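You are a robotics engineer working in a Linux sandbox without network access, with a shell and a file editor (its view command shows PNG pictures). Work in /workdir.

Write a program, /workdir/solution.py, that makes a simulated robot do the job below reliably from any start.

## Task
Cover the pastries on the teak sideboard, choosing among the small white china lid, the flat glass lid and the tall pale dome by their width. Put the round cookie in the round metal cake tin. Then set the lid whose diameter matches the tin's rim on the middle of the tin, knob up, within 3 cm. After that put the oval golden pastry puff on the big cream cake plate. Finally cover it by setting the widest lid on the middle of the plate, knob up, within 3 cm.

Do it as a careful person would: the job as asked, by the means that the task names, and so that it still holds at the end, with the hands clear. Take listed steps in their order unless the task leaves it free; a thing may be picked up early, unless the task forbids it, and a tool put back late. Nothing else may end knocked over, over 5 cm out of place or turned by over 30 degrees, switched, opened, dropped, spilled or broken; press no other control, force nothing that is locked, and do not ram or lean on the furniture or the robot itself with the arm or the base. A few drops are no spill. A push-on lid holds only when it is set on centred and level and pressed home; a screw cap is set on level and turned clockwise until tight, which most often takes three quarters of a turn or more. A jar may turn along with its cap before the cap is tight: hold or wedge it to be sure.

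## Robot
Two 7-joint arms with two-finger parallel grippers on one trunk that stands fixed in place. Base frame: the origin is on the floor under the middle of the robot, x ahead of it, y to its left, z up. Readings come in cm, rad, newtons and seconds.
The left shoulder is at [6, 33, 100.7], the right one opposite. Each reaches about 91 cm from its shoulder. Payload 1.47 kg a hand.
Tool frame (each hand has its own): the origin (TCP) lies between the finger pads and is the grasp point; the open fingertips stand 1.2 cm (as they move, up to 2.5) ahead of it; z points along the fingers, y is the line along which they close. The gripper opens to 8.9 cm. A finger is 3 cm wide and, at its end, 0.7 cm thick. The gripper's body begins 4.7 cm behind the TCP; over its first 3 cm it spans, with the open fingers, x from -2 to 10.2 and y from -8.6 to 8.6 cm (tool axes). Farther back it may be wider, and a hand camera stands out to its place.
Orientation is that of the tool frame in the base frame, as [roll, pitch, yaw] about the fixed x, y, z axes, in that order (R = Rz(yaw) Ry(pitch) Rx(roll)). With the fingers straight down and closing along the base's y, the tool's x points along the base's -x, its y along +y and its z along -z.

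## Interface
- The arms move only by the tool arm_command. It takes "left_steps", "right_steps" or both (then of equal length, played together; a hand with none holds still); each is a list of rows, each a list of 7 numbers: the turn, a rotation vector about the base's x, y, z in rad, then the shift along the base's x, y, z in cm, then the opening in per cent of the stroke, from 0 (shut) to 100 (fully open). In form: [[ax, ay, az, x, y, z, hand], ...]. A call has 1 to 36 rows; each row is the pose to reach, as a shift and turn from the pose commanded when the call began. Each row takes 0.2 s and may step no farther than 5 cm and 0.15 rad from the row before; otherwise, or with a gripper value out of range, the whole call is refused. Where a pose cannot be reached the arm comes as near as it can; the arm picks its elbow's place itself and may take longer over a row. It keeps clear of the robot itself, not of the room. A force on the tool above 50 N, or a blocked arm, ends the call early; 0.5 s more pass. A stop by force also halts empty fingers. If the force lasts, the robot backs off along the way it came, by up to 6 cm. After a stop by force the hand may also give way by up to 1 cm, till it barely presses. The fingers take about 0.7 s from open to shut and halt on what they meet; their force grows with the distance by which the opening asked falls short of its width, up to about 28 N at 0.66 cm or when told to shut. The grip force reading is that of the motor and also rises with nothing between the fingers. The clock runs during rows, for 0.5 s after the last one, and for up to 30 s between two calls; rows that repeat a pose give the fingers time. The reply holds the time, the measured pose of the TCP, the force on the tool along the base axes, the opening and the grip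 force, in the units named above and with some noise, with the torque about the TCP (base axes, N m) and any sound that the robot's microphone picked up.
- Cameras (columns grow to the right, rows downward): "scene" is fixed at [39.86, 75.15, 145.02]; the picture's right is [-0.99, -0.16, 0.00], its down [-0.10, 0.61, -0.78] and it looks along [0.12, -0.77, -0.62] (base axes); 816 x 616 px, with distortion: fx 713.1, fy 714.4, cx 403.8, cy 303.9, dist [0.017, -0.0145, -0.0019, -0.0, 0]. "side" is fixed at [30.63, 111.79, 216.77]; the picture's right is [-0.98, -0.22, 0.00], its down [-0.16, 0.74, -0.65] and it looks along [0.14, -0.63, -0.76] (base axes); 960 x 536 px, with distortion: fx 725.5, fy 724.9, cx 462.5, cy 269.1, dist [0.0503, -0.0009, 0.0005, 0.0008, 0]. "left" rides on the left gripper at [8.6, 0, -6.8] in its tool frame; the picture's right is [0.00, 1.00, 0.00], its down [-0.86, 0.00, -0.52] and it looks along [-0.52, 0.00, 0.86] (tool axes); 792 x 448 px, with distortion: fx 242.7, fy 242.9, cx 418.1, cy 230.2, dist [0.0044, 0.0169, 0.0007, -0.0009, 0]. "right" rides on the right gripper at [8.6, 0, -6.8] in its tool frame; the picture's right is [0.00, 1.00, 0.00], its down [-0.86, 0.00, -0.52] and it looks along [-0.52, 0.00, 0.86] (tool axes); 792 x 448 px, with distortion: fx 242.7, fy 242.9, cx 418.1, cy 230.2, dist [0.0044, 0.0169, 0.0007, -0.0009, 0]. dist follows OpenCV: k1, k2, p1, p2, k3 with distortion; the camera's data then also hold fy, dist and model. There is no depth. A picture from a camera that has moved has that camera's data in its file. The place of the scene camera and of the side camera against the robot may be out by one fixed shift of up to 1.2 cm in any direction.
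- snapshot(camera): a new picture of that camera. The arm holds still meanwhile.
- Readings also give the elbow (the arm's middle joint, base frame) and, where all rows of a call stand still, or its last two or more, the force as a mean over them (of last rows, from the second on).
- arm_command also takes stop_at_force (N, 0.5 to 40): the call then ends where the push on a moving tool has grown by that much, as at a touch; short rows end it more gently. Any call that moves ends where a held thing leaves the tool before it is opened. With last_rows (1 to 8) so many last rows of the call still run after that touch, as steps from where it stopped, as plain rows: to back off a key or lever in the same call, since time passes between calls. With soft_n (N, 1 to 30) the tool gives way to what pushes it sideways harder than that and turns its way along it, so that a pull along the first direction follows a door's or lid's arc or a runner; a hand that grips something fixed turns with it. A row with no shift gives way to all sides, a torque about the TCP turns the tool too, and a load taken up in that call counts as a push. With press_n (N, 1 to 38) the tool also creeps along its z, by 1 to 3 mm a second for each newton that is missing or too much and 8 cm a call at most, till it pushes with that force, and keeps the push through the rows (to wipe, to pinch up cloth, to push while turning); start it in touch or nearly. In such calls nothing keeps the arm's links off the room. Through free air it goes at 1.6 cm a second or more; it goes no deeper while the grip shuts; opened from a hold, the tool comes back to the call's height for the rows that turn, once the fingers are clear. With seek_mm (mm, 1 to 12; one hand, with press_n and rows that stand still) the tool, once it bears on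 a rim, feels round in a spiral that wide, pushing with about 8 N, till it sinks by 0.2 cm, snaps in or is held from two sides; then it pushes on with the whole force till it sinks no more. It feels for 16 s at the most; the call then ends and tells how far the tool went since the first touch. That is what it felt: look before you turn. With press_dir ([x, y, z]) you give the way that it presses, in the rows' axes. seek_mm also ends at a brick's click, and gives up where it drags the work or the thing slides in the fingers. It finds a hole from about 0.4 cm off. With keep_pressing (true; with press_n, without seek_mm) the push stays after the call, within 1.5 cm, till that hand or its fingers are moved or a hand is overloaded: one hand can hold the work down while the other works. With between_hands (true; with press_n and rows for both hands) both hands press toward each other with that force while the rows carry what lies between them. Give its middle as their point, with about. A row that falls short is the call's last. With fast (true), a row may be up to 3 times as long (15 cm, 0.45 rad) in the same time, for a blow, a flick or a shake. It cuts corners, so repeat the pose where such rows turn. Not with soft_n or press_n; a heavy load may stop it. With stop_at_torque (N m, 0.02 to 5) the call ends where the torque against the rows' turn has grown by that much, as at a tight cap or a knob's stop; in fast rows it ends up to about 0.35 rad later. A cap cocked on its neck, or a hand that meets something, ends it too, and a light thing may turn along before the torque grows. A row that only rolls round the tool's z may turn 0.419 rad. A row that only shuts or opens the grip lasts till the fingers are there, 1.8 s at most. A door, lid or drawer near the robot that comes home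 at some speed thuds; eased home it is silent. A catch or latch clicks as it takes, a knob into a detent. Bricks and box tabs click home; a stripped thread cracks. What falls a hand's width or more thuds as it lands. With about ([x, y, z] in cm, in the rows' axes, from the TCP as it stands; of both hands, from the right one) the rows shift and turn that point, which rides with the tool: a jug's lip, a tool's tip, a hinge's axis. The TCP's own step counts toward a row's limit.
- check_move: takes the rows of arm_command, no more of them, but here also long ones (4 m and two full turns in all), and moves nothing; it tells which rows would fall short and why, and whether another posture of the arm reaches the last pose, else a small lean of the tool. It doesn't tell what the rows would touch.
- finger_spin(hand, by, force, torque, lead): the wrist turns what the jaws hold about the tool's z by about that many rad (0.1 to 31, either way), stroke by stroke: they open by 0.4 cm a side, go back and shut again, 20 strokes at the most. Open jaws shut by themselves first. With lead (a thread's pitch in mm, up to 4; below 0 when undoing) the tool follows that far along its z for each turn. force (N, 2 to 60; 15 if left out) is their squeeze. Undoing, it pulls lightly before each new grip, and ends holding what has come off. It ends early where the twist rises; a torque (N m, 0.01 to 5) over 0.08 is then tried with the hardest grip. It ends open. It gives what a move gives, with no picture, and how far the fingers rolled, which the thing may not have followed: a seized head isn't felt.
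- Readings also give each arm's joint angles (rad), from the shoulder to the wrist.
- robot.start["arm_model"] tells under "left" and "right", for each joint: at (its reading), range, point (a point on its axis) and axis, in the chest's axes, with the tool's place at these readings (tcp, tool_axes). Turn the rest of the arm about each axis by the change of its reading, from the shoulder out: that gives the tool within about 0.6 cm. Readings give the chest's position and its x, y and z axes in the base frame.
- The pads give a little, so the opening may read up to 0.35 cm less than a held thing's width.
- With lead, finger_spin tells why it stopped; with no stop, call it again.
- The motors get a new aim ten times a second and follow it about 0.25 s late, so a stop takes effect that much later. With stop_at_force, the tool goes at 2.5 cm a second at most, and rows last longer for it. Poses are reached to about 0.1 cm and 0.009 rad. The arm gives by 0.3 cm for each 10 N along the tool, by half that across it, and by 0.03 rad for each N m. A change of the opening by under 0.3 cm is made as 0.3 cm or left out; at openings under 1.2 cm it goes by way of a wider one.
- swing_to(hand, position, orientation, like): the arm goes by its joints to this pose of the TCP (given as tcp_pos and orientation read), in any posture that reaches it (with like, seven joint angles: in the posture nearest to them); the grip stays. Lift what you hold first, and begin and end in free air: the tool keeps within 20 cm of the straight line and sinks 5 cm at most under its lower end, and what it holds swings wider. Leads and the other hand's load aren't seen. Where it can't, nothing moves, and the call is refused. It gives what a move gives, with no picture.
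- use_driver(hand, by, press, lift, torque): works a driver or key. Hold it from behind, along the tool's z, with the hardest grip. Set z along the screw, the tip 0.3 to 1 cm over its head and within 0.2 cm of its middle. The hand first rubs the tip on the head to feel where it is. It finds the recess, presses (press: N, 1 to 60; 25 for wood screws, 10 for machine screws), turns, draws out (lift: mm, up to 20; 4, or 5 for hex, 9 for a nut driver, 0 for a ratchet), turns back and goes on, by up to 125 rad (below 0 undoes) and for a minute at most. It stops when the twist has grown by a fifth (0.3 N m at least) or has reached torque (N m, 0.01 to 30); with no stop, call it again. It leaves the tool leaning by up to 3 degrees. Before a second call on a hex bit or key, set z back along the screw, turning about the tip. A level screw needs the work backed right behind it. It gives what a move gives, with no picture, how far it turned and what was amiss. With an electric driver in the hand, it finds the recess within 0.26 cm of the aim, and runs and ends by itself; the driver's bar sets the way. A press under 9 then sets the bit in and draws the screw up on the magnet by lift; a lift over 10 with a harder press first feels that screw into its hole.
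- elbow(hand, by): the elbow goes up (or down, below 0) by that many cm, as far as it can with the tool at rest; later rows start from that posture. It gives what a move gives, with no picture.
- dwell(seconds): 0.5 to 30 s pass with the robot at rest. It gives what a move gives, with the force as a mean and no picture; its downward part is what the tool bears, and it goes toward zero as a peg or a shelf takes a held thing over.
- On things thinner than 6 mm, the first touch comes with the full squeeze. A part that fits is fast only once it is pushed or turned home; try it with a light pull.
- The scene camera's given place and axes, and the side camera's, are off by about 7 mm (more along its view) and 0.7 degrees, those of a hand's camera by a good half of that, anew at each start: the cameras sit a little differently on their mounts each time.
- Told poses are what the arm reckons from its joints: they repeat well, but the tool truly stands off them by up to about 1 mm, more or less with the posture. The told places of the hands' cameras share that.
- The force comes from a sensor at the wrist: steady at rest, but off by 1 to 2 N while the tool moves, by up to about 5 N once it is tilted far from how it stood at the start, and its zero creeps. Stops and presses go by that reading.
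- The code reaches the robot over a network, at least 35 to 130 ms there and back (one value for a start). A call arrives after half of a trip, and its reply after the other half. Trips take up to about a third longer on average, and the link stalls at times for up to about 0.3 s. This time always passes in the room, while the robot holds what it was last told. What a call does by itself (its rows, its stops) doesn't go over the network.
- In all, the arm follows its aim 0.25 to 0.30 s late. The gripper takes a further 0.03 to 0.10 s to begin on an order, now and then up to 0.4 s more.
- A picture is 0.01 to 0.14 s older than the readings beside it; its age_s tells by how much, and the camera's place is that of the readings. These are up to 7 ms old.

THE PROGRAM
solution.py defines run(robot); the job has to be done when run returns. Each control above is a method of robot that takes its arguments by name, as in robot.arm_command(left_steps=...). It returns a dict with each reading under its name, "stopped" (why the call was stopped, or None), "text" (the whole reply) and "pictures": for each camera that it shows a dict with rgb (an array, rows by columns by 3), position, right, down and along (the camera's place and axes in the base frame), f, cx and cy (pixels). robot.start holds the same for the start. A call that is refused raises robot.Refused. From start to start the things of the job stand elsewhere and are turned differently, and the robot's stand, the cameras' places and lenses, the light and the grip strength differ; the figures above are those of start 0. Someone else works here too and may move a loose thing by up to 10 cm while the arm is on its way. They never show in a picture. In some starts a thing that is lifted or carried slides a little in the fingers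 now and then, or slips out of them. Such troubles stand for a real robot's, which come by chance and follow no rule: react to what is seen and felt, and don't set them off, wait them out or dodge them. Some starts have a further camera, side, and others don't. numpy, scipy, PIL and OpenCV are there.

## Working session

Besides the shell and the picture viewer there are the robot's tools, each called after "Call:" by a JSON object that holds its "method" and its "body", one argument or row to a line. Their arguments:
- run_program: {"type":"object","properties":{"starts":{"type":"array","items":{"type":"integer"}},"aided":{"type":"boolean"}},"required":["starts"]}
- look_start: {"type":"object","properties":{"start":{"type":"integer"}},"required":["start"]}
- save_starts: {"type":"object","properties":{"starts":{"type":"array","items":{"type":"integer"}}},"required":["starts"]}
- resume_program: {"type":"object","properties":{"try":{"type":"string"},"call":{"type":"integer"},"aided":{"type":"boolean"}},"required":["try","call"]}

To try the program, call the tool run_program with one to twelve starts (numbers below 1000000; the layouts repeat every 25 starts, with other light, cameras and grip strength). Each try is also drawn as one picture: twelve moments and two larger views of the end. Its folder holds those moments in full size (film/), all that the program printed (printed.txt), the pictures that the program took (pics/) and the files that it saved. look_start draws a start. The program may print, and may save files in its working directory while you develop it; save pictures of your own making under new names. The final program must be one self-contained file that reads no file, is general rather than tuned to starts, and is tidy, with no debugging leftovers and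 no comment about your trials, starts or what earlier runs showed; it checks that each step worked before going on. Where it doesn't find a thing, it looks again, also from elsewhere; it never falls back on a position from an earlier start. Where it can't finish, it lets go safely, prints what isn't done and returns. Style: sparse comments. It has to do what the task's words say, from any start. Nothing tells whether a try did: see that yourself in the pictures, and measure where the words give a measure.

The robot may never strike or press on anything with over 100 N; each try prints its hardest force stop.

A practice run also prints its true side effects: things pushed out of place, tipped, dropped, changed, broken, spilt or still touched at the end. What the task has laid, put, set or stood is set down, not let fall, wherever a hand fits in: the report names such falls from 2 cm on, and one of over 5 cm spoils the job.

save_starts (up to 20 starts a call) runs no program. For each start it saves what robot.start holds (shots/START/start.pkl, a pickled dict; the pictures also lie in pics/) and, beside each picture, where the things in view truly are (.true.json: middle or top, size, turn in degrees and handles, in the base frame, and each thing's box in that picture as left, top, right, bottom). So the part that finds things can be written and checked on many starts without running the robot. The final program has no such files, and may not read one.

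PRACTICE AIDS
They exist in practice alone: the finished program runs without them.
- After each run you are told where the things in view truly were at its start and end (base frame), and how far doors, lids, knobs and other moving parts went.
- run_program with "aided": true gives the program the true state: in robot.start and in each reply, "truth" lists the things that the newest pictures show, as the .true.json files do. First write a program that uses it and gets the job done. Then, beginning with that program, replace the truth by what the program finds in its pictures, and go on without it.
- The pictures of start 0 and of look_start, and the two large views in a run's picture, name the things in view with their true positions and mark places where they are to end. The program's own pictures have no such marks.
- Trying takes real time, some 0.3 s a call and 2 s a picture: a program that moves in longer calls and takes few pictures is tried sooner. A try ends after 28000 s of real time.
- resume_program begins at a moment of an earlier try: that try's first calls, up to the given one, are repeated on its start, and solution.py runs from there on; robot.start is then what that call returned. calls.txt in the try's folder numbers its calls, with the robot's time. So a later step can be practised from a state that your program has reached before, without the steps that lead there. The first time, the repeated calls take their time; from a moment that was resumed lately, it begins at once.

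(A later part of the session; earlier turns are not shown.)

```bash
cd /workdir; cat runs/098_start7085/calls.txt | tr '\n' ';'; echo; echo; cat runs/098_start7185/calls.txt | tr '\n' ';'; echo; ls; cat build.sh; cat tr.sh; cat dg.sh; ls src
```

```text
1 8.5 s arm_command;2 13.0 s arm_command;3 13.1 s snapshot;4 16.5 s swing_to;5 17.8 s swing_to;6 19.1 s swing_to;7 20.4 s swing_to;8 21.6 s swing_to;9 22.9 s swing_to;10 23.7 s arm_command;11 23.8 s snapshot;12 23.9 s snapshot;13 24.0 s snapshot;14 28.9 s arm_command;15 29.0 s snapshot;16 30.9 s arm_command;17 33.0 s arm_command;18 33.8 s arm_command;19 33.8 s snapshot;20 34.0 s snapshot;21 34.0 s snapshot;22 36.7 s arm_command;23 38.2 s arm_command;24 39.5 s arm_command;25 40.7 s arm_command;26 43.5 s arm_command;27 43.6 s snapshot;28 43.7 s snapshot;29 43.8 s snapshot;30 46.9 s arm_command;31 49.1 s arm_command;32 50.3 s arm_command;33 51.3 s arm_command;34 52.5 s arm_command;35 52.6 s snapshot;36 52.7 s snapshot;37 52.8 s snapshot;38 56.3 s swing_to;39 57.6 s swing_to;40 59.0 s swing_to;41 60.3 s swing_to;42 61.6 s swing_to;43 63.0 s swing_to;44 67.5 s arm_command;45 67.6 s snapshot;46 67.7 s snapshot;47 67.8 s snapshot;48 73.0 s arm_command;49 73.1 s snapshot;50 75.2 s arm_command;51 75.3 s snapshot;52 75.4 s snapshot;53 75.5 s snapshot;54 78.5 s arm_command;55 79.7 s arm_command;56 83.2 s arm_command;57 86.9 s arm_command;58 87.8 s arm_command;59 89.0 s arm_command;60 90.6 s arm_command;61 91.6 s arm_command;62 92.9 s arm_command;63 92.9 s snapshot;64 93.0 s snapshot;65 93.2 s snapshot;66 100.4 s arm_command;67 100.5 s snapshot;68 100.6 s snapshot;69 100.7 s snapshot;70 105.1 s arm_command;71 105.2 s snapshot;72 107.2 s arm_command;73 107.3 s snapshot;74 107.4 s snapshot;75 107.5 s snapshot;76 110.3 s arm_command;77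 111.1 s arm_command;78 111.9 s arm_command;79 114.6 s arm_command;80 115.6 s arm_command;81 116.8 s arm_command;82 118.4 s arm_command;83 119.4 s arm_command;84 120.6 s arm_command;85 120.7 s snapshot;86 120.8 s snapshot;87 120.9 s snapshot;88 126.2 s arm_command;89 126.3 s snapshot;90 126.4 s snapshot;91 126.5 s snapshot;92 131.1 s arm_command;93 131.1 s snapshot;94 133.2 s arm_command;95 133.3 s snapshot;96 133.3 s snapshot;97 133.4 s snapshot;98 136.5 s arm_command;99 137.7 s arm_command;100 141.5 s arm_command;101 145.8 s arm_command;102 145.8 s snapshot;103 145.9 s snapshot;104 146.0 s snapshot;105 147.3 s arm_command;106 148.5 s arm_command;107 150.2 s arm_command;108 151.2 s arm_command;109 152.4 s arm_command;110 152.5 s snapshot;111 152.6 s snapshot;112 152.7 s snapshot;113 162.7 s swing_to;114 164.0 s swing_to;115 165.2 s swing_to;116 166.5 s swing_to;117 167.7 s swing_to;118 169.0 s swing_to;119 170.5 s swing_to;120 171.9 s swing_to;121 173.3 s arm_command;122 173.3 s snapshot;123 173.4 s snapshot;124 173.5 s snapshot;125 178.0 s arm_command;126 178.0 s snapshot;127 180.1 s arm_command;128 180.2 s snapshot;129 180.3 s snapshot;130 180.4 s snapshot;131 182.4 s arm_command;132 183.4 s arm_command;133 184.4 s arm_command;134 185.3 s arm_command;135 187.9 s arm_command;136 189.0 s arm_command;137 191.2 s arm_command;138 193.2 s arm_command;139 194.2 s arm_command;140 195.4 s arm_command;141 195.4 s snapshot;142 195.6 s snapshot;143 195.7 s snapshot;144 198.7 s swing_to;145 200.1 s swing_to;146 201.6 s swing_to;147 203.0 s swing_to;148 204.4 s swing_to;149 205.9 s swing_to;150 209.0 s swing_to;151 210.2 s swing_to;152 211.4 s swing_to;153 212.6 s swing_to;154 213.9 s swing_to;155 215.1 s swing_to;156 215.9 s arm_command;157 216.0 s snapshot;158 216.1 s snapshot;159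 216.2 s snapshot;160 220.3 s arm_command;161 220.4 s snapshot;162 222.5 s arm_command;163 222.6 s snapshot;164 222.6 s snapshot;165 222.8 s snapshot;166 224.5 s arm_command;167 225.5 s arm_command;168 226.7 s arm_command;169 228.3 s arm_command;170 233.4 s arm_command;171 233.5 s snapshot;172 233.6 s snapshot;173 233.7 s snapshot;174 234.7 s arm_command;175 236.9 s arm_command;176 240.2 s arm_command;177 241.2 s arm_command;178 242.4 s arm_command;179 242.5 s snapshot;180 242.6 s snapshot;181 242.7 s snapshot;182 245.8 s swing_to;183 246.9 s swing_to;184 248.0 s swing_to;185 249.2 s swing_to;186 250.3 s swing_to;187 251.7 s swing_to;188 252.8 s swing_to;189 254.1 s swing_to;190 255.2 s swing_to;191 257.6 s arm_command;192 257.7 s snapshot;193 257.8 s snapshot;194 257.9 s snapshot;195 262.1 s arm_command;196 262.1 s snapshot;197 264.2 s arm_command;198 264.3 s snapshot;199 264.4 s snapshot;200 264.5 s snapshot;201 266.5 s arm_command;202 267.7 s arm_command;203 269.9 s arm_command;204 275.0 s arm_command;205 275.1 s snapshot;206 275.2 s snapshot;207 275.3 s snapshot;208 277.8 s arm_command;209 279.0 s arm_command;210 280.7 s arm_command;211 282.1 s arm_command;212 283.5 s arm_command;213 283.5 s snapshot;214 283.6 s snapshot;215 283.7 s snapshot;216 287.5 s arm_command;217 287.5 s snapshot;218 287.6 s snapshot;219 287.7 s snapshot;

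1 8.8 s arm_command;2 13.6 s arm_command;3 13.7 s snapshot;4 17.3 s swing_to;5 18.6 s swing_to;6 20.1 s swing_to;7 21.4 s swing_to;8 22.7 s swing_to;9 24.1 s swing_to;10 24.9 s arm_command;11 25.0 s snapshot;12 25.2 s snapshot;13 25.3 s snapshot;14 30.0 s arm_command;15 30.1 s snapshot;16 32.0 s arm_command;17 34.1 s arm_command;18 35.0 s arm_command;19 35.1 s snapshot;20 35.2 s snapshot;21 35.4 s snapshot;22 37.8 s arm_command;23 39.3 s arm_command;24 40.4 s arm_command;25 41.6 s arm_command;26 44.5 s arm_command;27 44.6 s snapshot;28 44.7 s snapshot;29 44.9 s snapshot;30 47.9 s arm_command;31 50.1 s arm_command;32 51.4 s arm_command;33 52.4 s arm_command;34 53.7 s arm_command;35 53.8 s snapshot;36 53.9 s snapshot;37 54.1 s snapshot;38 57.9 s swing_to;39 59.3 s swing_to;40 60.6 s swing_to;41 62.1 s swing_to;42 63.5 s swing_to;43 64.8 s swing_to;44 68.0 s arm_command;45 68.1 s snapshot;46 68.3 s snapshot;47 68.4 s snapshot;48 72.6 s arm_command;49 72.7 s snapshot;50 74.8 s arm_command;51 74.9 s snapshot;52 75.0 s snapshot;53 75.2 s snapshot;54 78.1 s arm_command;55 79.4 s arm_command;56 83.6 s arm_command;57 86.5 s arm_command;58 86.6 s snapshot;59 86.8 s snapshot;60 86.9 s snapshot;61 88.2 s arm_command;62 89.4 s arm_command;63 91.0 s arm_command;64 92.0 s arm_command;65 93.3 s arm_command;66 93.3 s snapshot;67 93.5 s snapshot;68 93.6 s snapshot;69 103.1 s swing_to;70 104.6 s swing_to;71 105.8 s swing_to;72 107.1 s swing_to;73 108.3 s swing_to;74 109.8 s swing_to;75 111.2 s swing_to;76 112.0 s arm_command;77 112.1 s snapshot;78 112.2 s snapshot;79 112.4 s snapshot;80 117.0 s arm_command;81 117.1 s snapshot;82 118.5 s arm_command;83 118.5 s snapshot;84 118.7 s snapshot;85 118.8 s snapshot;86 120.9 s swing_to;87 122.1 s swing_to;88 123.4 s swing_to;89 124.8 s swing_to;90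 126.2 s swing_to;91 127.5 s swing_to;92 128.7 s swing_to;93 130.0 s swing_to;94 132.9 s swing_to;95 134.2 s swing_to;96 135.3 s swing_to;97 136.6 s swing_to;98 137.8 s swing_to;99 139.0 s swing_to;100 140.2 s swing_to;101 141.6 s arm_command;102 141.7 s snapshot;103 141.8 s snapshot;104 141.9 s snapshot;105 146.1 s arm_command;106 146.2 s snapshot;107 148.3 s arm_command;108 148.4 s snapshot;109 148.5 s snapshot;110 148.6 s snapshot;111 150.9 s arm_command;112 151.9 s arm_command;113 153.0 s arm_command;114 154.0 s arm_command;115 155.2 s arm_command;116 157.3 s arm_command;117 162.4 s arm_command;118 162.5 s snapshot;119 162.6 s snapshot;120 162.8 s snapshot;121 163.7 s arm_command;122 166.0 s arm_command;123 169.5 s arm_command;124 170.6 s arm_command;125 171.8 s arm_command;126 171.9 s snapshot;127 172.0 s snapshot;128 172.2 s snapshot;129 175.2 s swing_to;130 176.4 s swing_to;131 177.7 s swing_to;132 179.1 s swing_to;133 180.4 s swing_to;134 181.6 s swing_to;135 182.6 s swing_to;136 183.7 s swing_to;137 184.7 s swing_to;138 185.8 s swing_to;139 186.9 s swing_to;140 188.9 s arm_command;141 189.0 s snapshot;142 189.1 s snapshot;143 189.2 s snapshot;144 189.7 s snapshot;145 189.8 s snapshot;146 190.0 s snapshot;147 193.0 s arm_command;148 193.1 s snapshot;149 193.2 s snapshot;150 193.3 s snapshot;151 197.4 s arm_command;152 197.5 s snapshot;153 199.6 s arm_command;154 199.7 s snapshot;155 199.9 s snapshot;156 200.0 s snapshot;157 202.0 s arm_command;158 203.1 s arm_command;159 205.3 s arm_command;160 210.6 s arm_command;161 210.6 s snapshot;162 210.8 s snapshot;163 210.9 s snapshot;164 213.1 s arm_command;165 214.4 s arm_command;166 216.1 s arm_command;167 217.3 s arm_command;168 218.5 s arm_command;169 218.6 s snapshot;170 218.8 s snapshot;171 218.9 s snapshot;172 222.5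 s arm_command;173 222.6 s snapshot;174 222.7 s snapshot;175 222.8 s snapshot;
__pycache__
around.sh
ba.pkl
ba1.py
ba2.py
bak
build.sh
camz.py
carve.py
chk.py
chk2.py
chk3.py
ck.sh
ckcmp.py
ckfake.py
ckg.py
cls.py
corner.py
data.py
dbg.py
deep.py
dg.sh
ev1.pkl
ev1.py
ev2.py
ev3.py
expc.py
expd.py
fake.py
fin.py
fin2.py
flip10.py
fp.py
fp2.py
fq.sh
holds.py
kn.py
lib_dev.py
lm.py
lm2.py
m.png
m2.png
mkdrop.py
mont.py
moved.py
near.py
ortho.py
ortho2.py
ov.py
parts
pics
pl.py
post10.py
probe.py
puffm.sh
r1.txt
r2.txt
realmoves.py
replay.py
rm1.py
rm2.py
rp.py
runs
shots
slat1.py
slides.py
slips.py
solution.py
src
start0
sub.py
sv.py
sw10.py
sw11.py
tin1.py
tin2.py
tr.sh
up10.py
upmap.py
upmap2.py
upmap3.py
v
wb.py
#!/bin/bash
cd /workdir/src; cat a_model.py b_view.py c_motion.py c_sight.py d_job.py > ../solution.py
for p in "$@"; do cat $p.py >> ../solution.py; done
cd ..; python -m py_compile solution.py && wc -l solution.py
#!/bin/bash
# short digest of a trace
for r in "$@"; do echo "== $r"; awk '/^CHOSE/ || /^DROP/ || /^Try/ || /^Stop/ || /^DRAW/ || /^SEEK/ {print substr($0,1,130)} /FIT/ { m=0; for(i=1;i<=NF;i++){ if($i=="moved") m=$(i+1); } c=0; for(i=1;i<=NF;i++) if($i=="(was") c=$(i-1); if (m>1.5 && c>0.33 && $0 !~ /#0 /) print substr($0,1,150) } /^#/ { if (($0 ~ /gap/) && ($0 ~ / n1 /) ) { g=$0; sub(/.*gap /,"",g); split(g,a," "); f=a[2]+0; if (f>1.5) print $1, "close", a[1], a[2] } if ($0 ~ /left the|blocked|fell|above 50|exceed/) print substr($0,1,170) }' runs/$r/trace.txt; done
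#!/bin/bash
# digest: choices, bumps, stops
for r in "$@"; do echo "== $r"; awk '/^PLAN [a-z]/{p[$0]=1; last[$2 substr($3,1,1) substr($4,1,1)]=$0} /^CHOSE/{printf "%s ", $2 ($2=="glass"?$4:$3); next} /^Try|^Stop|^DRAW|^SEEK/{printf "\n   %s\n", substr($0,1,60); next}
/^#/{ g=$0; sub(/.*gap /,"",g); split(g,a," "); f=a[2]+0; s=$0; sub(/ F\[.*/,"",s); gsub(/  */," ",s);
 if ($0 ~ /left the|blocked|fell|above/) printf "\n   %s gap %s %s LEFT", s, a[1], a[2];
 else if ($0 ~ /changed by/ && f<1 && $4!="n" && a[1]>4.5 && a[1]<6.2) printf "\n   %s BUMP\n", s;
 else if (f>1.5 && pf<=1.5) printf "\n   %s gap %s %s\n", s, a[1], a[2]; pf=f }' runs/$r/trace.txt | grep -v '^ *$'; done
a_model.py
aided.py
aided_tail.py
b_view.py
c_motion.py
c_sight.py
d_job.py
dev.py
exp1.py
exp10.py
exp11.py
exp12.py
exp2.py
exp3.py
exp4.py
exp5.py
exp6.py
exp7.py
exp8.py
exp9.py
inject.py
noside.py
```

View /workdir/runs/098_start7085/film.png

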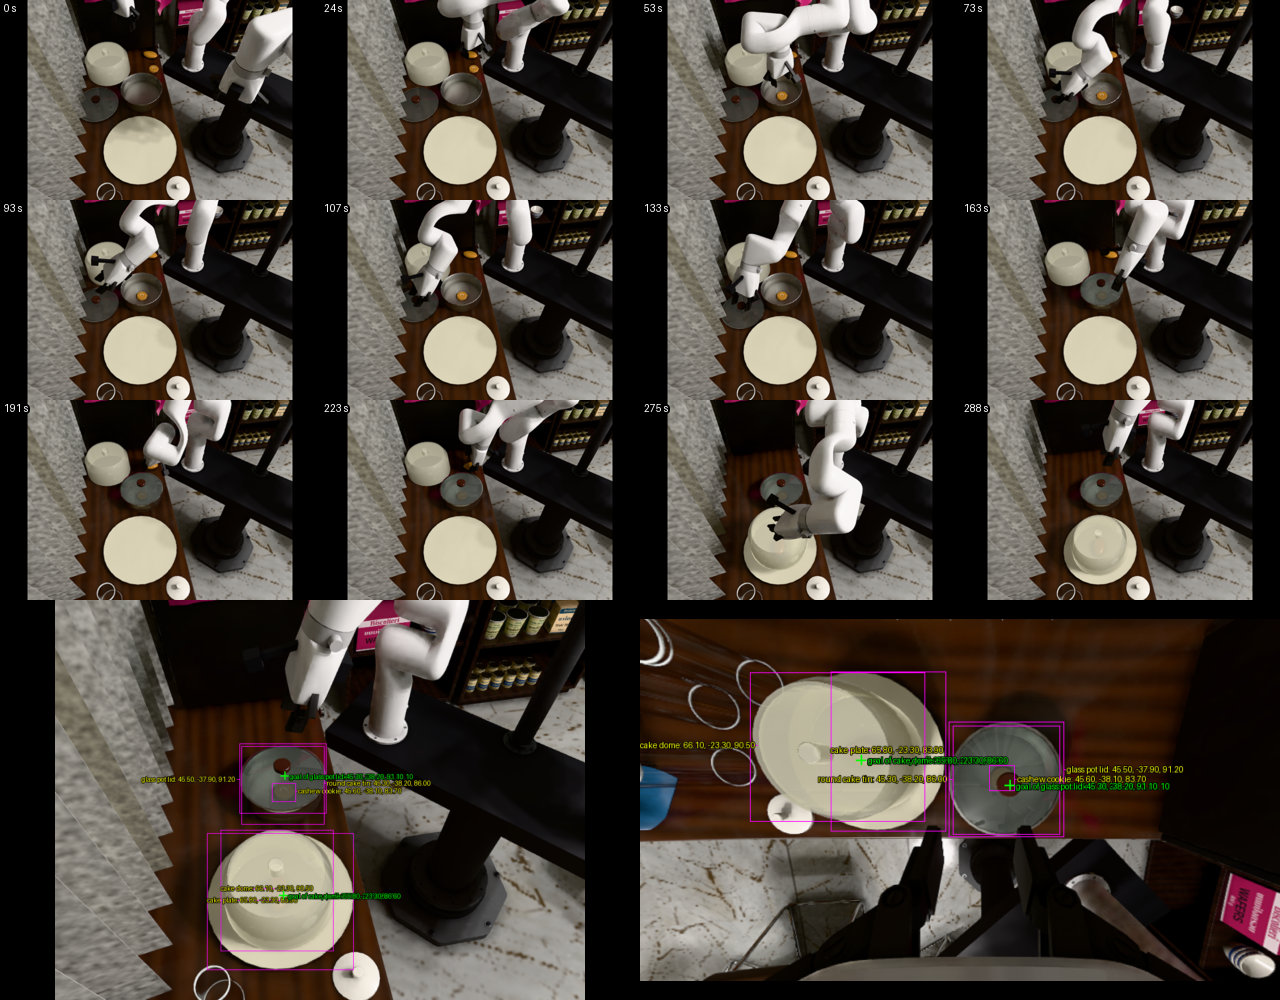

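```bash
cd /workdir && sed -n 1,330p solution.py
```

```text
"""Cookie into the tin, the matching lid on the tin, puff onto the plate, the widest lid over it.

Lengths are in cm, in the base frame. A pose is [x, y, z, roll, tilt, heading]: heading is where the
camera's side of the hand faces, tilt swings the fingers from straight down toward that heading.
"""
from dataclasses import dataclass

import cv2
import numpy as np
from scipy.ndimage import maximum_filter1d
from scipy.spatial.transform import Rotation

HANDS = ("left", "right")
STROKE = 8.88
JAW_STEP = 0.35     # the smallest that the jaws make well
TOP = 83.0
UP = np.array([0.0, 0, 1, 0, 0, 0])
CAMERA = np.array([8.6, 0, -6.8])     # in the tool's axes
HOPELESS = 150.0
SEEN = 0.35
SHARES = np.r_[0:9, 8] / 8     # of a carry's way; at its end the hand sinks straight down
MIDDLE = np.array([19, 35, TOP])
HOMES = {"left": np.array([27.0, 35, 113]), "right": np.array([27.0, -35, 113])}

# What the arms keep out of, as spans of depth behind the sideboard's front edge, of distance left of
# the oven's side, and of height.
FURNITURE = np.array([
    [36.9, 55, -60, 150, 87.3, 230],   # blind
    [1, 41, -55, 0.5, 83, 120],        # oven
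    [-2, 3, -55, 6.7, 109, 119],       # its handle and the towel that hangs over it
    [-5, 2.5, -55, 2.7, 103, 119],
    [0.5, 33.5, -55, 2.2, 111, 120.5],
    [12, 33, 77, 90, 83, 95],          # drinking glasses
    [26, 33, 69.5, 77, 83, 95],
    [0, 45, 88, 150, 83, 145],         # covered appliance
])

# Edges to be matched in pictures: both ends, and the way out of the surface that ends there. Those of the
# room are given as above; those of a finger in the tool's axes, from the middle of its pad's tip.
LANDMARKS = {
    "wood": [[1.5, 2, 83, 1.5, 40, 83, -1, 0, 0], [1.5, 45, 83, 1.5, 84, 83, -1, 0, 0],     # front edge
             [3.7, -60, 0, 3.3, 120, 0, -3, 0, 0], [4, -0.5, 83, 20, -0.5, 83, 0, -1, 0]],  # foot, foot of the oven
    "black": [[37.5, 0, 97, 37.3, 0, 110, 1, 0, 0]],                                        # back of the oven
    "pink": [[6, 0.3, 112.7, 31, 0.3, 112.3, 0, 0, -1]],                                    # towel
    "blue": [[12.4, 90.2, 83.2, 4.1, 95.1, 83.2, -0.6, -0.8, 0], [13.5, 90, 85, 15.2, 90, 103, 1, 0, 0]],  # cover
}
FINGER = [[-1.28, -0.04, -3.14, -1.28, -0.04, -0.54, 0, -1, 0], [-0.88, 0.04, -0.04, 1.22, 0.04, -0.04, 0, -1, 0],
          [1.42, 0.15, -0.02, 1.42, 0.55, -0.02, 0, 0, 1], [1.62, 0.7, -0.54, 1.62, 0.7, -1.74, 0, 1, 0]]


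class Stuck(Exception):
    """A step cannot go on as it was planned."""


@dataclass(eq=False)
class Thing:
    name: str
    colour: str
    rings: tuple            # level circles that outline it: (shift along its length, radius, height)
    radius: float
    height: float           # without the knob
    knob: tuple = None      # radius, top
    floor: float = None     # of a vessel
    pinch: tuple = None     # half length and half width of the part to hold, its height, lowest fingertip
    give: float = 0.0       # share of its width by which it yields to a firm hold
    oval: bool = False
    at: np.ndarray = None   # middle of its base
    yaw: float = 0.0
    lean: tuple = (0, 0)    # rotation vector about the middle of its base
    width: float = None     # as measured
    lost: bool = True       # its place is not to be trusted
    fell: bool = False      # it last left the fingers by slipping
    margin: float = 0.0     # least clearance on the way to it; it grows with each bump

    def solids(self):
        x, y, z = self.at
        hollow = 0 if self.floor is None else self.radius - (0.8 if self.height > 3 else 3)
        parts = [[x, y, z + self.height / 2, 0, 0, self.height / 2, self.radius, hollow]]
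        if self.knob:
            parts.append([x, y, z + self.knob[1] / 2, 0, 0, self.knob[1] / 2, self.knob[0], 0])
        return parts

    def flat(self):
        """Whether it can be held only by fingertips that rest on the top."""
        return self.pinch[3] == 0

    def tumbled(self):
        """Whether it is a lid that may lie anyhow."""
        return bool(self.fell and self.knob)

    def state(self):
        return np.array([*self.at, self.yaw, *self.lean, 1])

    def settle(self, state):
        self.at, self.yaw, self.lean, self.lost = state[:3], state[3], tuple(state[4:6]), False

    def seat(self, thing):
        """Where another thing's base lies once it is in or on the middle of this one."""
        return self.at + [0, 0, self.floor if self.floor and thing.radius < self.radius - 1.5 else self.height]

    def leeway(self):
        """How far off a vessel's middle it may be set on purpose."""
        return 1.2 if self.knob else 2.5

    def span(self, heading):
        """Width between fingers that close across this heading."""
        skew = heading - self.yaw
        return 2 * np.hypot(self.pinch[0] * np.sin(skew), self.pinch[1] * np.cos(skew))

    def opening(self, heading):
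        return np.minimum(self.span(heading) + (2.4 if self.knob else 1.6), STROKE)


def known_things():
    puff = ((0, 2.08, 1.38), (1.2, 1.95, 1.38), (-1.2, 1.95, 1.38), (2.2, 1.48, 1.38), (-2.2, 1.48, 1.38),
            (1, 1.58, 2.1), (-1, 1.58, 2.1), (1, 1.58, 0.4), (-1, 1.58, 0.4))
    dome = ((0, 10.4, 0), (0, 10.22, 4), (0, 9.92, 8), (0, 8.45, 10.5))
    return (
        Thing("cookie", "golden", ((0, 2.45, 0.22), (0, 2.03, 0.9)), 2.5, 0.9, pinch=(2.45, 2.45, 0.13, 0), give=0.01),
        Thing("puff", "golden", puff, 3.4, 2.5, pinch=(3.4, 1.9, 1.25, 0.2), give=0.085, oval=True),
        Thing("tin", "grey", ((0, 9.03, 5.9),), 9.0, 6, floor=0.3),
        Thing("plate", "pale", ((0, 13.9, 1.4),), 13.0, 1.8, floor=1.1),
        Thing("china lid", "pale", ((0, 4.15, 0.25),), 4.05, 1.5, knob=(0.9, 3), pinch=(0.9, 0.9, 2.5, 1.5)),
        Thing("glass lid", "grey", ((0, 9.3, 0.35),), 8.9, 0.6, knob=(1.75, 4.4), pinch=(1.75, 1.75, 3.85, 2.55)),
        Thing("dome", "pale", dome, 10.3, 10.6, knob=(1.2, 13.1), pinch=(1.2, 1.2, 12.4, 10.95)),
    )


def wrap(angle):
    return (angle + np.pi) % (2 * np.pi) - np.pi


def bundle(*parts):
    return np.stack(np.broadcast_arrays(*parts), -1).astype(float)


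def tool_axes(pose):
    (cr, ct, ch), (sr, st, sh) = (np.moveaxis(f(pose[..., 3:]), -1, 0) for f in (np.cos, np.sin))
    x, y, z = bundle(ct * ch, ct * sh, st), bundle(sh, -ch, 0), bundle(st * ch, st * sh, -ct)
    cr, sr = cr[..., None], sr[..., None]
    return np.stack([x, cr * y + sr * z, cr * z - sr * y], -1)


def eye_of(pose):
    return pose[..., :3] + tool_axes(pose) @ CAMERA


def fingertip(gap):
    """How far the fingertips stand ahead of the TCP."""
    return np.sqrt(5.5 ** 2 - (gap / 2 - 0.89) ** 2) - 3


def grip_pose(thing, base, roll, tilt, heading, span, shy):
    """Pose that holds a thing, `span` wide, with its base at `base`: in the middle of the slanted pads or, if shy, at their tips."""
    pose = bundle(0, 0, 0, roll, tilt, heading)
    x, y, z = np.moveaxis(tool_axes(pose), -1, 0)
    level, lowest = thing.pinch[2:]
    depth, slope = level - lowest, np.tan(np.abs(tilt) + 1e-6)
    half = np.minimum(depth / slope + depth * slope, 3 / np.cos(tilt)) / 2
    from_corner = half - depth * slope + shy * (half - 0.45)
    ahead = np.sign(tilt) * (1.5 * np.cos(tilt) - from_corner)
    rise = 1.5 * np.abs(x[..., 2]) + (span / 2 + 0.7) * np.abs(y[..., 2]) - depth
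    tips, across = bundle(ahead * np.cos(heading), ahead * np.sin(heading), rise), bundle(np.sin(heading), -np.cos(heading), 0)
    tips -= across * ((tips * y).sum(-1) / (across * y).sum(-1))[..., None]
    pose[..., :3] = base + [0, 0, level] + tips - z * fingertip(np.asarray(span))[..., None]
    return pose


def tipping(lean):
    lean = np.asarray(lean, float)
    return Rotation.from_rotvec(bundle(lean[..., 0], lean[..., 1], 0)).as_matrix()


def tipped(pose, about, lean):
    turn = tipping(lean)
    x, y, _ = np.moveaxis(turn @ tool_axes(pose), -1, 0)
    tilt, heading = np.arcsin(x[..., 2]), pose[..., 5] + wrap(np.arctan2(x[..., 1], x[..., 0]) - pose[..., 5])
    roll = np.arcsin(np.clip(-y[..., 2] / np.cos(tilt), -1, 1))
    return np.concatenate([about + (pose[..., :3] - about) @ turn.T, bundle(roll, tilt, heading)], -1)


def backed_off(pose, back, up):
    return pose + up * UP - back * np.concatenate([tool_axes(pose)[..., 2], 0 * pose[..., :3]], -1)


def between(keys, stride, turn):
    """Evenly spaced poses from each key pose [..., key, pose] to the next, without the first."""
    legs = []
    for a, b in zip(np.moveaxis(keys, -2, 0), np.moveaxis(keys, -2, 0)[1:]):
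        shift, swing = np.linalg.norm((b - a)[..., :3], axis=-1), np.linalg.norm((b - a)[..., 3:], axis=-1)
        count = max(1, int(np.ceil(max(shift.max() / stride, swing.max() / turn))))
        legs += [a + (b - a) * step / count for step in range(1, count + 1)]
    return np.stack(legs, -2)


def search(cost, low, high, usual=np.nan, size=128, rounds=4):
    """Minimise a batched cost over a box, sampling first near the usual values and then round the best trials."""
    rng = np.random.default_rng(0)
    low, high = np.array(low, float), np.array(high, float)
    trials = rng.uniform(low, high, (2 * size, len(low)))
    trials += np.nan_to_num(usual - trials) * np.linspace(1, 0, 2 * size)[:, None] ** 0.5
    for shrink in 7 * 1.7 ** np.arange(rounds):
        costs = cost(trials)
        best = trials[np.argsort(costs)[:size // 8]]
        noise = rng.normal(size=(size, len(low))) * (high - low) / shrink * (rng.random((size, len(low))) < 0.6)
        parents = (len(best) * rng.random(size) ** 2).astype(int)
        trials = np.r_[best[:4], np.clip(best[parents] + noise, low, high)]
    return best[0], costs.min()


def peaks(trials, costs, count, apart):
    """The best trials that lie well apart from each other."""
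    found = []
    while len(found) < count and np.isfinite(costs).any():
        found.append(trials[costs.argmin()])
        costs = np.where(np.linalg.norm((trials - found[-1])[:, :len(apart)] / apart, axis=1) < 1, np.inf, costs)
    return found


class Room:
    """The sideboard's frame. Solids are [x, y, z, half depth, half length, half height, radius, hollow]."""

    def __init__(self, x, y, heading):
        self.corner, self.heading = np.array([x, y, 0.0]), heading
        self.turn = Rotation.from_euler("z", heading).as_matrix()
        self.furniture = self.boxes(FURNITURE)

    def boxes(self, spans):
        middle, half = (spans[:, 1::2] + spans[:, ::2]) / 2, (spans[:, 1::2] - spans[:, ::2]) / 2
        return np.c_[self.to_base(middle), half, np.zeros((len(half), 2))]

    def to_base(self, points):
        return np.asarray(points, float) @ self.turn.T + self.corner

    def from_base(self, points):
        return (points - self.corner) @ self.turn

    def gaps(self, points, solids):
        """Level and upright distances of the points from each solid in turn."""
        u, v, w = np.moveaxis(self.from_base(points), -1, 0).astype(np.float32, order="C")
        for x, y, z, depth, length, height, radius, hollow in np.c_[self.from_base(solids[:, :3]), solids[:, 3:]].tolist():
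            if radius:
                away = np.sqrt((u - x) ** 2 + (v - y) ** 2)
                level = np.maximum(away - radius, hollow - away) if hollow else away - radius
            else:
                level = outside(np.abs(u - x) - depth, np.abs(v - y) - length)
            yield level, np.abs(w - z) - height


def outside(a, b):
    return np.sqrt(np.maximum(a, 0) ** 2 + np.maximum(b, 0) ** 2) + np.minimum(np.maximum(a, b), 0)


class Arm:
    """Kinematics of one arm, for batches of joint angles, and its bulk as spheres."""

    def __init__(self, start, hand):
        model, chest = start["arm_model"][hand], np.array(start["chest axes"]).T
        self.side = 1 if hand == "left" else -1
        self.rest, self.limits = np.array(model["at"]), np.array(model["range"]) + [0.08, -0.08]
        self.limits[3] = 0.38, 2.6     # the elbow, from stretched to as far folded as it is driven
        self.points = np.array(model["point"]) @ chest.T + start["chest position"]
        self.axes = np.array(model["axis"]) @ chest.T
        self.axes /= np.linalg.norm(self.axes, axis=1, keepdims=True)
        self.tcp = chest @ model["tcp"] + start["chest position"]
        self.tool = Rotation.from_matrix(chest @ np.array(model["tool_axes"]).T).as_matrix()
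        self.reach = sum(np.linalg.norm(np.diff(self.points[[0, 3, 5]], axis=0), axis=1))
        self.skews = np.array([np.cross(np.eye(3), axis) for axis in self.axes])

    def forward(self, joints):
        """TCP, tool axes, and a point and the axis of each joint."""
        angle = (joints - self.rest)[..., None, None]
        turns = np.eye(3) + np.sin(angle) * self.skews + (1 - np.cos(angle)) * (self.skews @ self.skews)
        for j in range(1, 7):
            turns[:, j] = turns[:, j - 1] @ turns[:, j]
        links = np.einsum("njab,jb->nja", turns, np.diff(np.r_[self.points, [self.tcp]], axis=0))
        ends = self.points[0] + np.cumsum(links, 1)
        return ends[:, 6], turns[:, 6] @ self.tool, ends - links, np.einsum("njab,jb->nja", turns, self.axes)

    def follow(self, joints, poses):
        """Track paths [path, step, pose] by least joint motion, as the arm does; gives frames, misses and last joints."""
        joints = np.tile(joints, (len(poses), 1))
        frame, frames, misses = self.forward(joints), [], []
        for place, aim in zip(poses[..., :3].swapaxes(0, 1), tool_axes(poses).swapaxes(0, 1)):
            for tries in range(5):
                twist = aim @ frame[1].swapaxes(1, 2)
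                error = np.c_[place - frame[0], 12.5 * (twist - twist.swapaxes(1, 2))[:, [2, 0, 1], [1, 2, 0]]]
                miss = np.linalg.norm(error, axis=1)
                busy = (miss > 0.05) & (miss < (np.inf if tries < 2 else 3))
                if tries == 4 or not busy.any():
                    break
                tcp, _, points, axes = (part[busy] for part in frame)
                jacobian = np.concatenate([np.cross(axes, tcp[:, None] - points), 25 * axes], 2)
                normal = jacobian.swapaxes(1, 2) @ jacobian + (0.5 + 3 * miss[busy, None, None]) * np.eye(6)
                change = (jacobian @ np.linalg.solve(normal, error[busy, :, None]))[..., 0]
                change /= np.maximum(1, np.abs(change).max(1, keepdims=True) / 0.4)
                joints[busy] = np.clip(joints[busy] + change, *self.limits.T)
                for part, new in zip(frame, self.forward(joints[busy])):
                    part[busy] = new
            frames.append([part.copy() for part in frame])
            misses.append(miss)
        return [np.stack(part, 1) for part in zip(*frames)], np.stack(misses, 1), joints

    def spheres(self, frame, gap):
        """Middles [..., sphere, xyz] and radii of spheres that cover the fingers, hand and links."""
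        tcp, tool, points, axes = frame
        half, tip = np.asarray(gap, float) / 2, fingertip(gap)
        hand = [(x, side * y, z, r) for side in (-1, 1) for x, y, z, r in (
            (1.05, half + 0.3, tip - 0.25, 0.6), (-1.05, half + 0.3, tip - 0.25, 0.6),
            (0.6, half + 0.5, tip - 2.3, 0.9), (-0.6, half + 0.5, tip - 2.3, 0.9), (0, half + 0.9, tip - 4, 1.4),
            (0, half + 2.5, tip - 6.1, 1.7), (0, half / 2 + 3, tip / 2 - 7.5, 1.6), (0, 3, -7.8, 2.6),
            (0, 2, -10.5, 3.7), (-4.6, 1.2, -10.5, 1.9))]
        hand += [(8.9, 0, -7.5, 2), (6, 0, -9.3, 1.2), (-3.6, 0, -13, 2.8)]
        hand += [(0, 0, -back, 4.3) for back in (14, 18, 22, 26)]
        local = np.stack([bundle(x, y, z + 0 * half) for x, y, z, _ in hand], -2)
        elbow, fore, wrist = points[..., 3, :], points[..., 4, :], points[..., 5, :]
        along = axes[..., 4, :] * np.sign(((elbow - fore) * axes[..., 4, :]).sum(-1, keepdims=True))
        bulge = 7 * self.side * axes[..., 5, :]
        links = [(wrist + share * bulge, 4.7) for share in (-0.4, 0.3, 1)]
        links += [(fore + back * along + share * bulge, 4.7) for back, share in
                  ((5, 0.95), (10, 0.6), (14, 0.25), (18, 0), (23, 0), (28, 0))]
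        links += [(elbow + shift * axes[..., 3, :], 6) for shift in (-6, 0, 6)]
        links += [(points[..., 0, :] * (1 - share) + points[..., 2, :] * share, 6) for share in (0, 0.35, 0.7)]
        middles = np.concatenate([tcp[..., None, :] + local @ tool.swapaxes(-1, -2),
                                  np.stack([middle for middle, _ in links], -2)], -2)
        return middles, np.array([part[-1] for part in hand + links])


def ramp(value, low, high):
    return np.clip((value - low) / (high - low), 0, 1)
```

```bash
cd /workdir && sed -n 438,566p solution.py; sed -n 625,648p solution.py
```

```text
        return 0.85 * rim + 0.4 * np.nan_to_num(ramp(contrast, 0.02, 0.1) * own * around).mean((1, 2))


class Body:
    """The robot's readings, and moves that keep clear of the room."""

    def __init__(self, robot):
        self.robot, self.reading = robot, robot.start
        self.arms = {hand: Arm(robot.start, hand) for hand in HANDS}
        self.asked = {hand: min(self.gap(hand), STROKE) for hand in HANDS}
        self.things = known_things()
        self.room, self.hand = None, "left"
        self.way_back = {}     # the joint angles that a hand had before its wrist was turned over

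    def gap(self, hand):
        return self.reading[hand + "_finger_gap"]

    def squeeze(self, hand):
        return self.reading[hand + "_finger_force"]

    def joints(self, hand):
        return np.array(self.reading[hand + "_joint angles"])

    def bearing(self, hand, point):
        """Direction of a point from the shoulder: the heading at which the wrist is in mid range."""
        x, y = point[:2] - self.arms[hand].points[0, :2]
        return np.arctan2(y, x)

    def pose(self, hand):
        """The measured pose, its heading counted the way round that the wrist is wound."""
        tcp, (roll, pitch, yaw) = np.array(self.reading[hand + "_tcp_pos"]), self.reading[hand + "_orientation"]
        wound = self.bearing(hand, tcp) + self.arms[hand].side * self.joints(hand)[6] + np.pi * (hand in self.way_back)
        return np.array([*tcp, wrap(roll - np.pi), -pitch, wound + wrap(yaw - wound)])

    def bulk(self, hand):
        middles, radii = self.arms[hand].spheres(self.arms[hand].forward(self.joints(hand)[None]), self.gap(hand))
        return middles[0], radii

    def solids(self, but=None):
        parts = [part for thing in self.things if thing.at is not None and thing is not but for part in thing.solids()]
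        return np.r_[self.room.furniture, np.reshape(parts, (-1, 8))]

    def parked(self, hand):
        """Solids that stand for an arm when it is parked, and for the robot's mast."""
        x, y, _ = HOMES[hand]
        return np.array([[x, y, 126, 0, 0, 16, 8, 0], [5, 1.1 * y, 118, 0, 0, 24, 14, 0], [-10, 0, 110, 0, 0, 50, 4, 0]])

    def send(self, hand, rows, **guard):
        openings = np.full(len(rows), 100 * np.clip(self.asked[hand] / STROKE, 0, 1))
        self.reading = self.robot.arm_command(**{hand + "_steps": np.c_[rows, openings].tolist()}, **guard)
        return self.reading["stopped"]

    def set_gap(self, hand, gap):
        self.asked[hand] = float(gap)
        self.send(hand, np.zeros((1, 6)))

    def move(self, hand, keys, stride=3.5, **guard):
        """Go through the key poses; gives the reason if the arm stopped early."""
        here = self.pose(hand)
        poses = between(np.vstack([here, keys]), stride, 0.13)
        most = 36 if np.ptp(poses[:, 5]) < 2 else 22     # rows a call, which must turn by less than half a circle
        for part in np.array_split(poses, -(-len(poses) // most)):
            turns = Rotation.from_matrix(tool_axes(part) @ tool_axes(here).T).as_rotvec()
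            stopped = self.send(hand, np.c_[turns, part[:, :3] - here[:3]], **guard)
            here = self.pose(hand)
            if stopped:
                return stopped
            if np.abs((here - part[-1]) * [1, 1, 1, 10, 10, 10]).max() > 0.8:
                return "the arm fell short"
        return None

    def nearest(self, hand, way):
        return np.linalg.norm(way - self.pose(hand), axis=1).argmin()

    def go(self, hand, keys):
        """Move through free air; if the arm is stopped, it goes back a little the way it came."""
        way = np.vstack([self.pose(hand), between(np.vstack([self.pose(hand), keys]), 3.5, 0.13)])
        stopped = self.move(hand, keys)
        if stopped:
            self.move(hand, way[self.nearest(hand, way)::-1][:4])
            raise Stuck(stopped)

    def closeness(self, hand, frames, gap, solids, margin=0):
        middles, radii = self.arms[hand].spheres(frames, np.reshape(gap, (-1, 1)))
        clear = np.stack([(outside(*gaps) - radii.astype(np.float32)).min(-1) for gaps in self.room.gaps(middles, solids)], -1)
        close = np.maximum(0, 3.5 - clear) ** 2
        return close.max(1).sum(1) + 2 * close.mean(1).sum(1) + 200 * np.maximum(0, margin - clear.min((1, 2)))

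    def strain(self, hand, keys, gap, solids, lead_in=False, margin=0, posture=None):
        """Cost of leading the hand through key poses [path, key, pose]: closeness to solids and lack of reach.

        The shoulder's dead point is avoided too, since the elbow may leave it to either side.
        """
        arm, (joints, here) = self.arms[hand], posture or (self.joints(hand), self.pose(hand))
        keys = np.concatenate([np.tile(here, (len(keys), 1, 1)), keys], 1)
        skip = between(keys[:, :2], 9, 0.5).shape[1] - 1 if lead_in else 0
        frames, misses, _ = arm.follow(joints, between(keys, 9, 0.5))
        spare = arm.reach - np.linalg.norm(frames[2][:, skip:, 5] - arm.points[0], axis=-1).max(1)
        axes = np.moveaxis(frames[3], 2, 0)
        dead = np.sqrt(np.abs(1 - (axes[0] * axes[2]).sum(-1) ** 2) + (axes[1] * axes[3]).sum(-1) ** 2).min(1)
        return (self.closeness(hand, [part[:, skip:] for part in frames], gap, solids, margin)
                + 600 * np.maximum(0, 0.5 - dead) ** 2 + 10 * np.maximum(0, 1.5 - spare) ** 2
                + 400 * np.maximum(0, misses[:, skip:].max(1) - 0.1) + 3 * misses.max(1))

    def travel(self, hand, goal, but=None):
        """Take the empty hand to a pose by the clearest way with two turning points."""
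        here, (middles, radii) = self.pose(hand), self.bulk(other(hand))
        keep = radii > 1.9
        solids = np.r_[self.solids(but), np.c_[middles, 0 * middles[:, :2], radii + 1, radii + 1, 0 * radii][keep][::2]]

        def keys(trials):
            shares = np.array([[1 / 3], [2 / 3]])
            vias = here + shares * (goal - here) + trials.reshape(-1, 2, 6)
            vias[..., 2] = np.maximum(vias[..., 2], TOP + 10)
            return np.concatenate([vias, np.tile(goal, (len(trials), 1, 1))], 1)

        def cost(trials):
            legs = np.diff(keys(trials), axis=1, prepend=np.tile(here, (len(trials), 1, 1)))
            rows = np.maximum(np.linalg.norm(legs[..., :3], axis=-1) / 3.5, np.linalg.norm(legs[..., 3:], axis=-1) / 0.13)
            return self.strain(hand, keys(trials), self.gap(hand), solids) + 0.3 * rows.sum(1)

        reach = np.tile([14, 14, 12, 0.1, 0.5, 0.6], 2)
        best, value = search(cost, -reach, reach, usual=0, size=64)
        if value > 2 * HOPELESS:
            raise Stuck(f"no clear way for the {hand} hand")
        self.go(hand, keys(best[None])[0])

    def swing(self, hand, goal):
        """Take the empty hand by its joints to another posture, by the clearest way with two turning points."""
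        self.hand = hand

    def watch(self, point, height):
        """Bring a hand camera to look down on a point from about this height, its picture lying along the sideboard."""
        def cost(hand, trials):
            tool, solids = tool_axes(trials), np.r_[self.solids(), self.parked(other(hand))]
            ray = point - eye_of(trials)
            aim = (ray * (tool @ [-0.28, 0, 0.96])).sum(1) / np.linalg.norm(ray, axis=1)
            view = 600 * (1 - aim) + 25 * (ray[:, :2] ** 2).sum(1) / height ** 2 + 0.2 * (ray[:, 2] + height) ** 2
            return (self.strain(hand, trials[:, None], self.gap(hand), solids, lead_in=True) + view
                    + 12 * (trials[:, 5] - self.room.heading) ** 2)

        self.turn_back()
        low, high = [*point + [-35, -25, height - 22], 0, 0, -2.5], [*point + [5, 25, height], 0, 0.9, 2.5]
        plans = {hand: search(lambda trials: cost(hand, trials), low, high, size=64, rounds=6) for hand in HANDS}
        hand = min(HANDS, key=lambda hand: plans[hand][1] + 25 * (hand != self.hand))
        self.take_up(hand)
        self.travel(hand, plans[hand][0])


def other(hand):
    return HANDS[hand == "left"]
```

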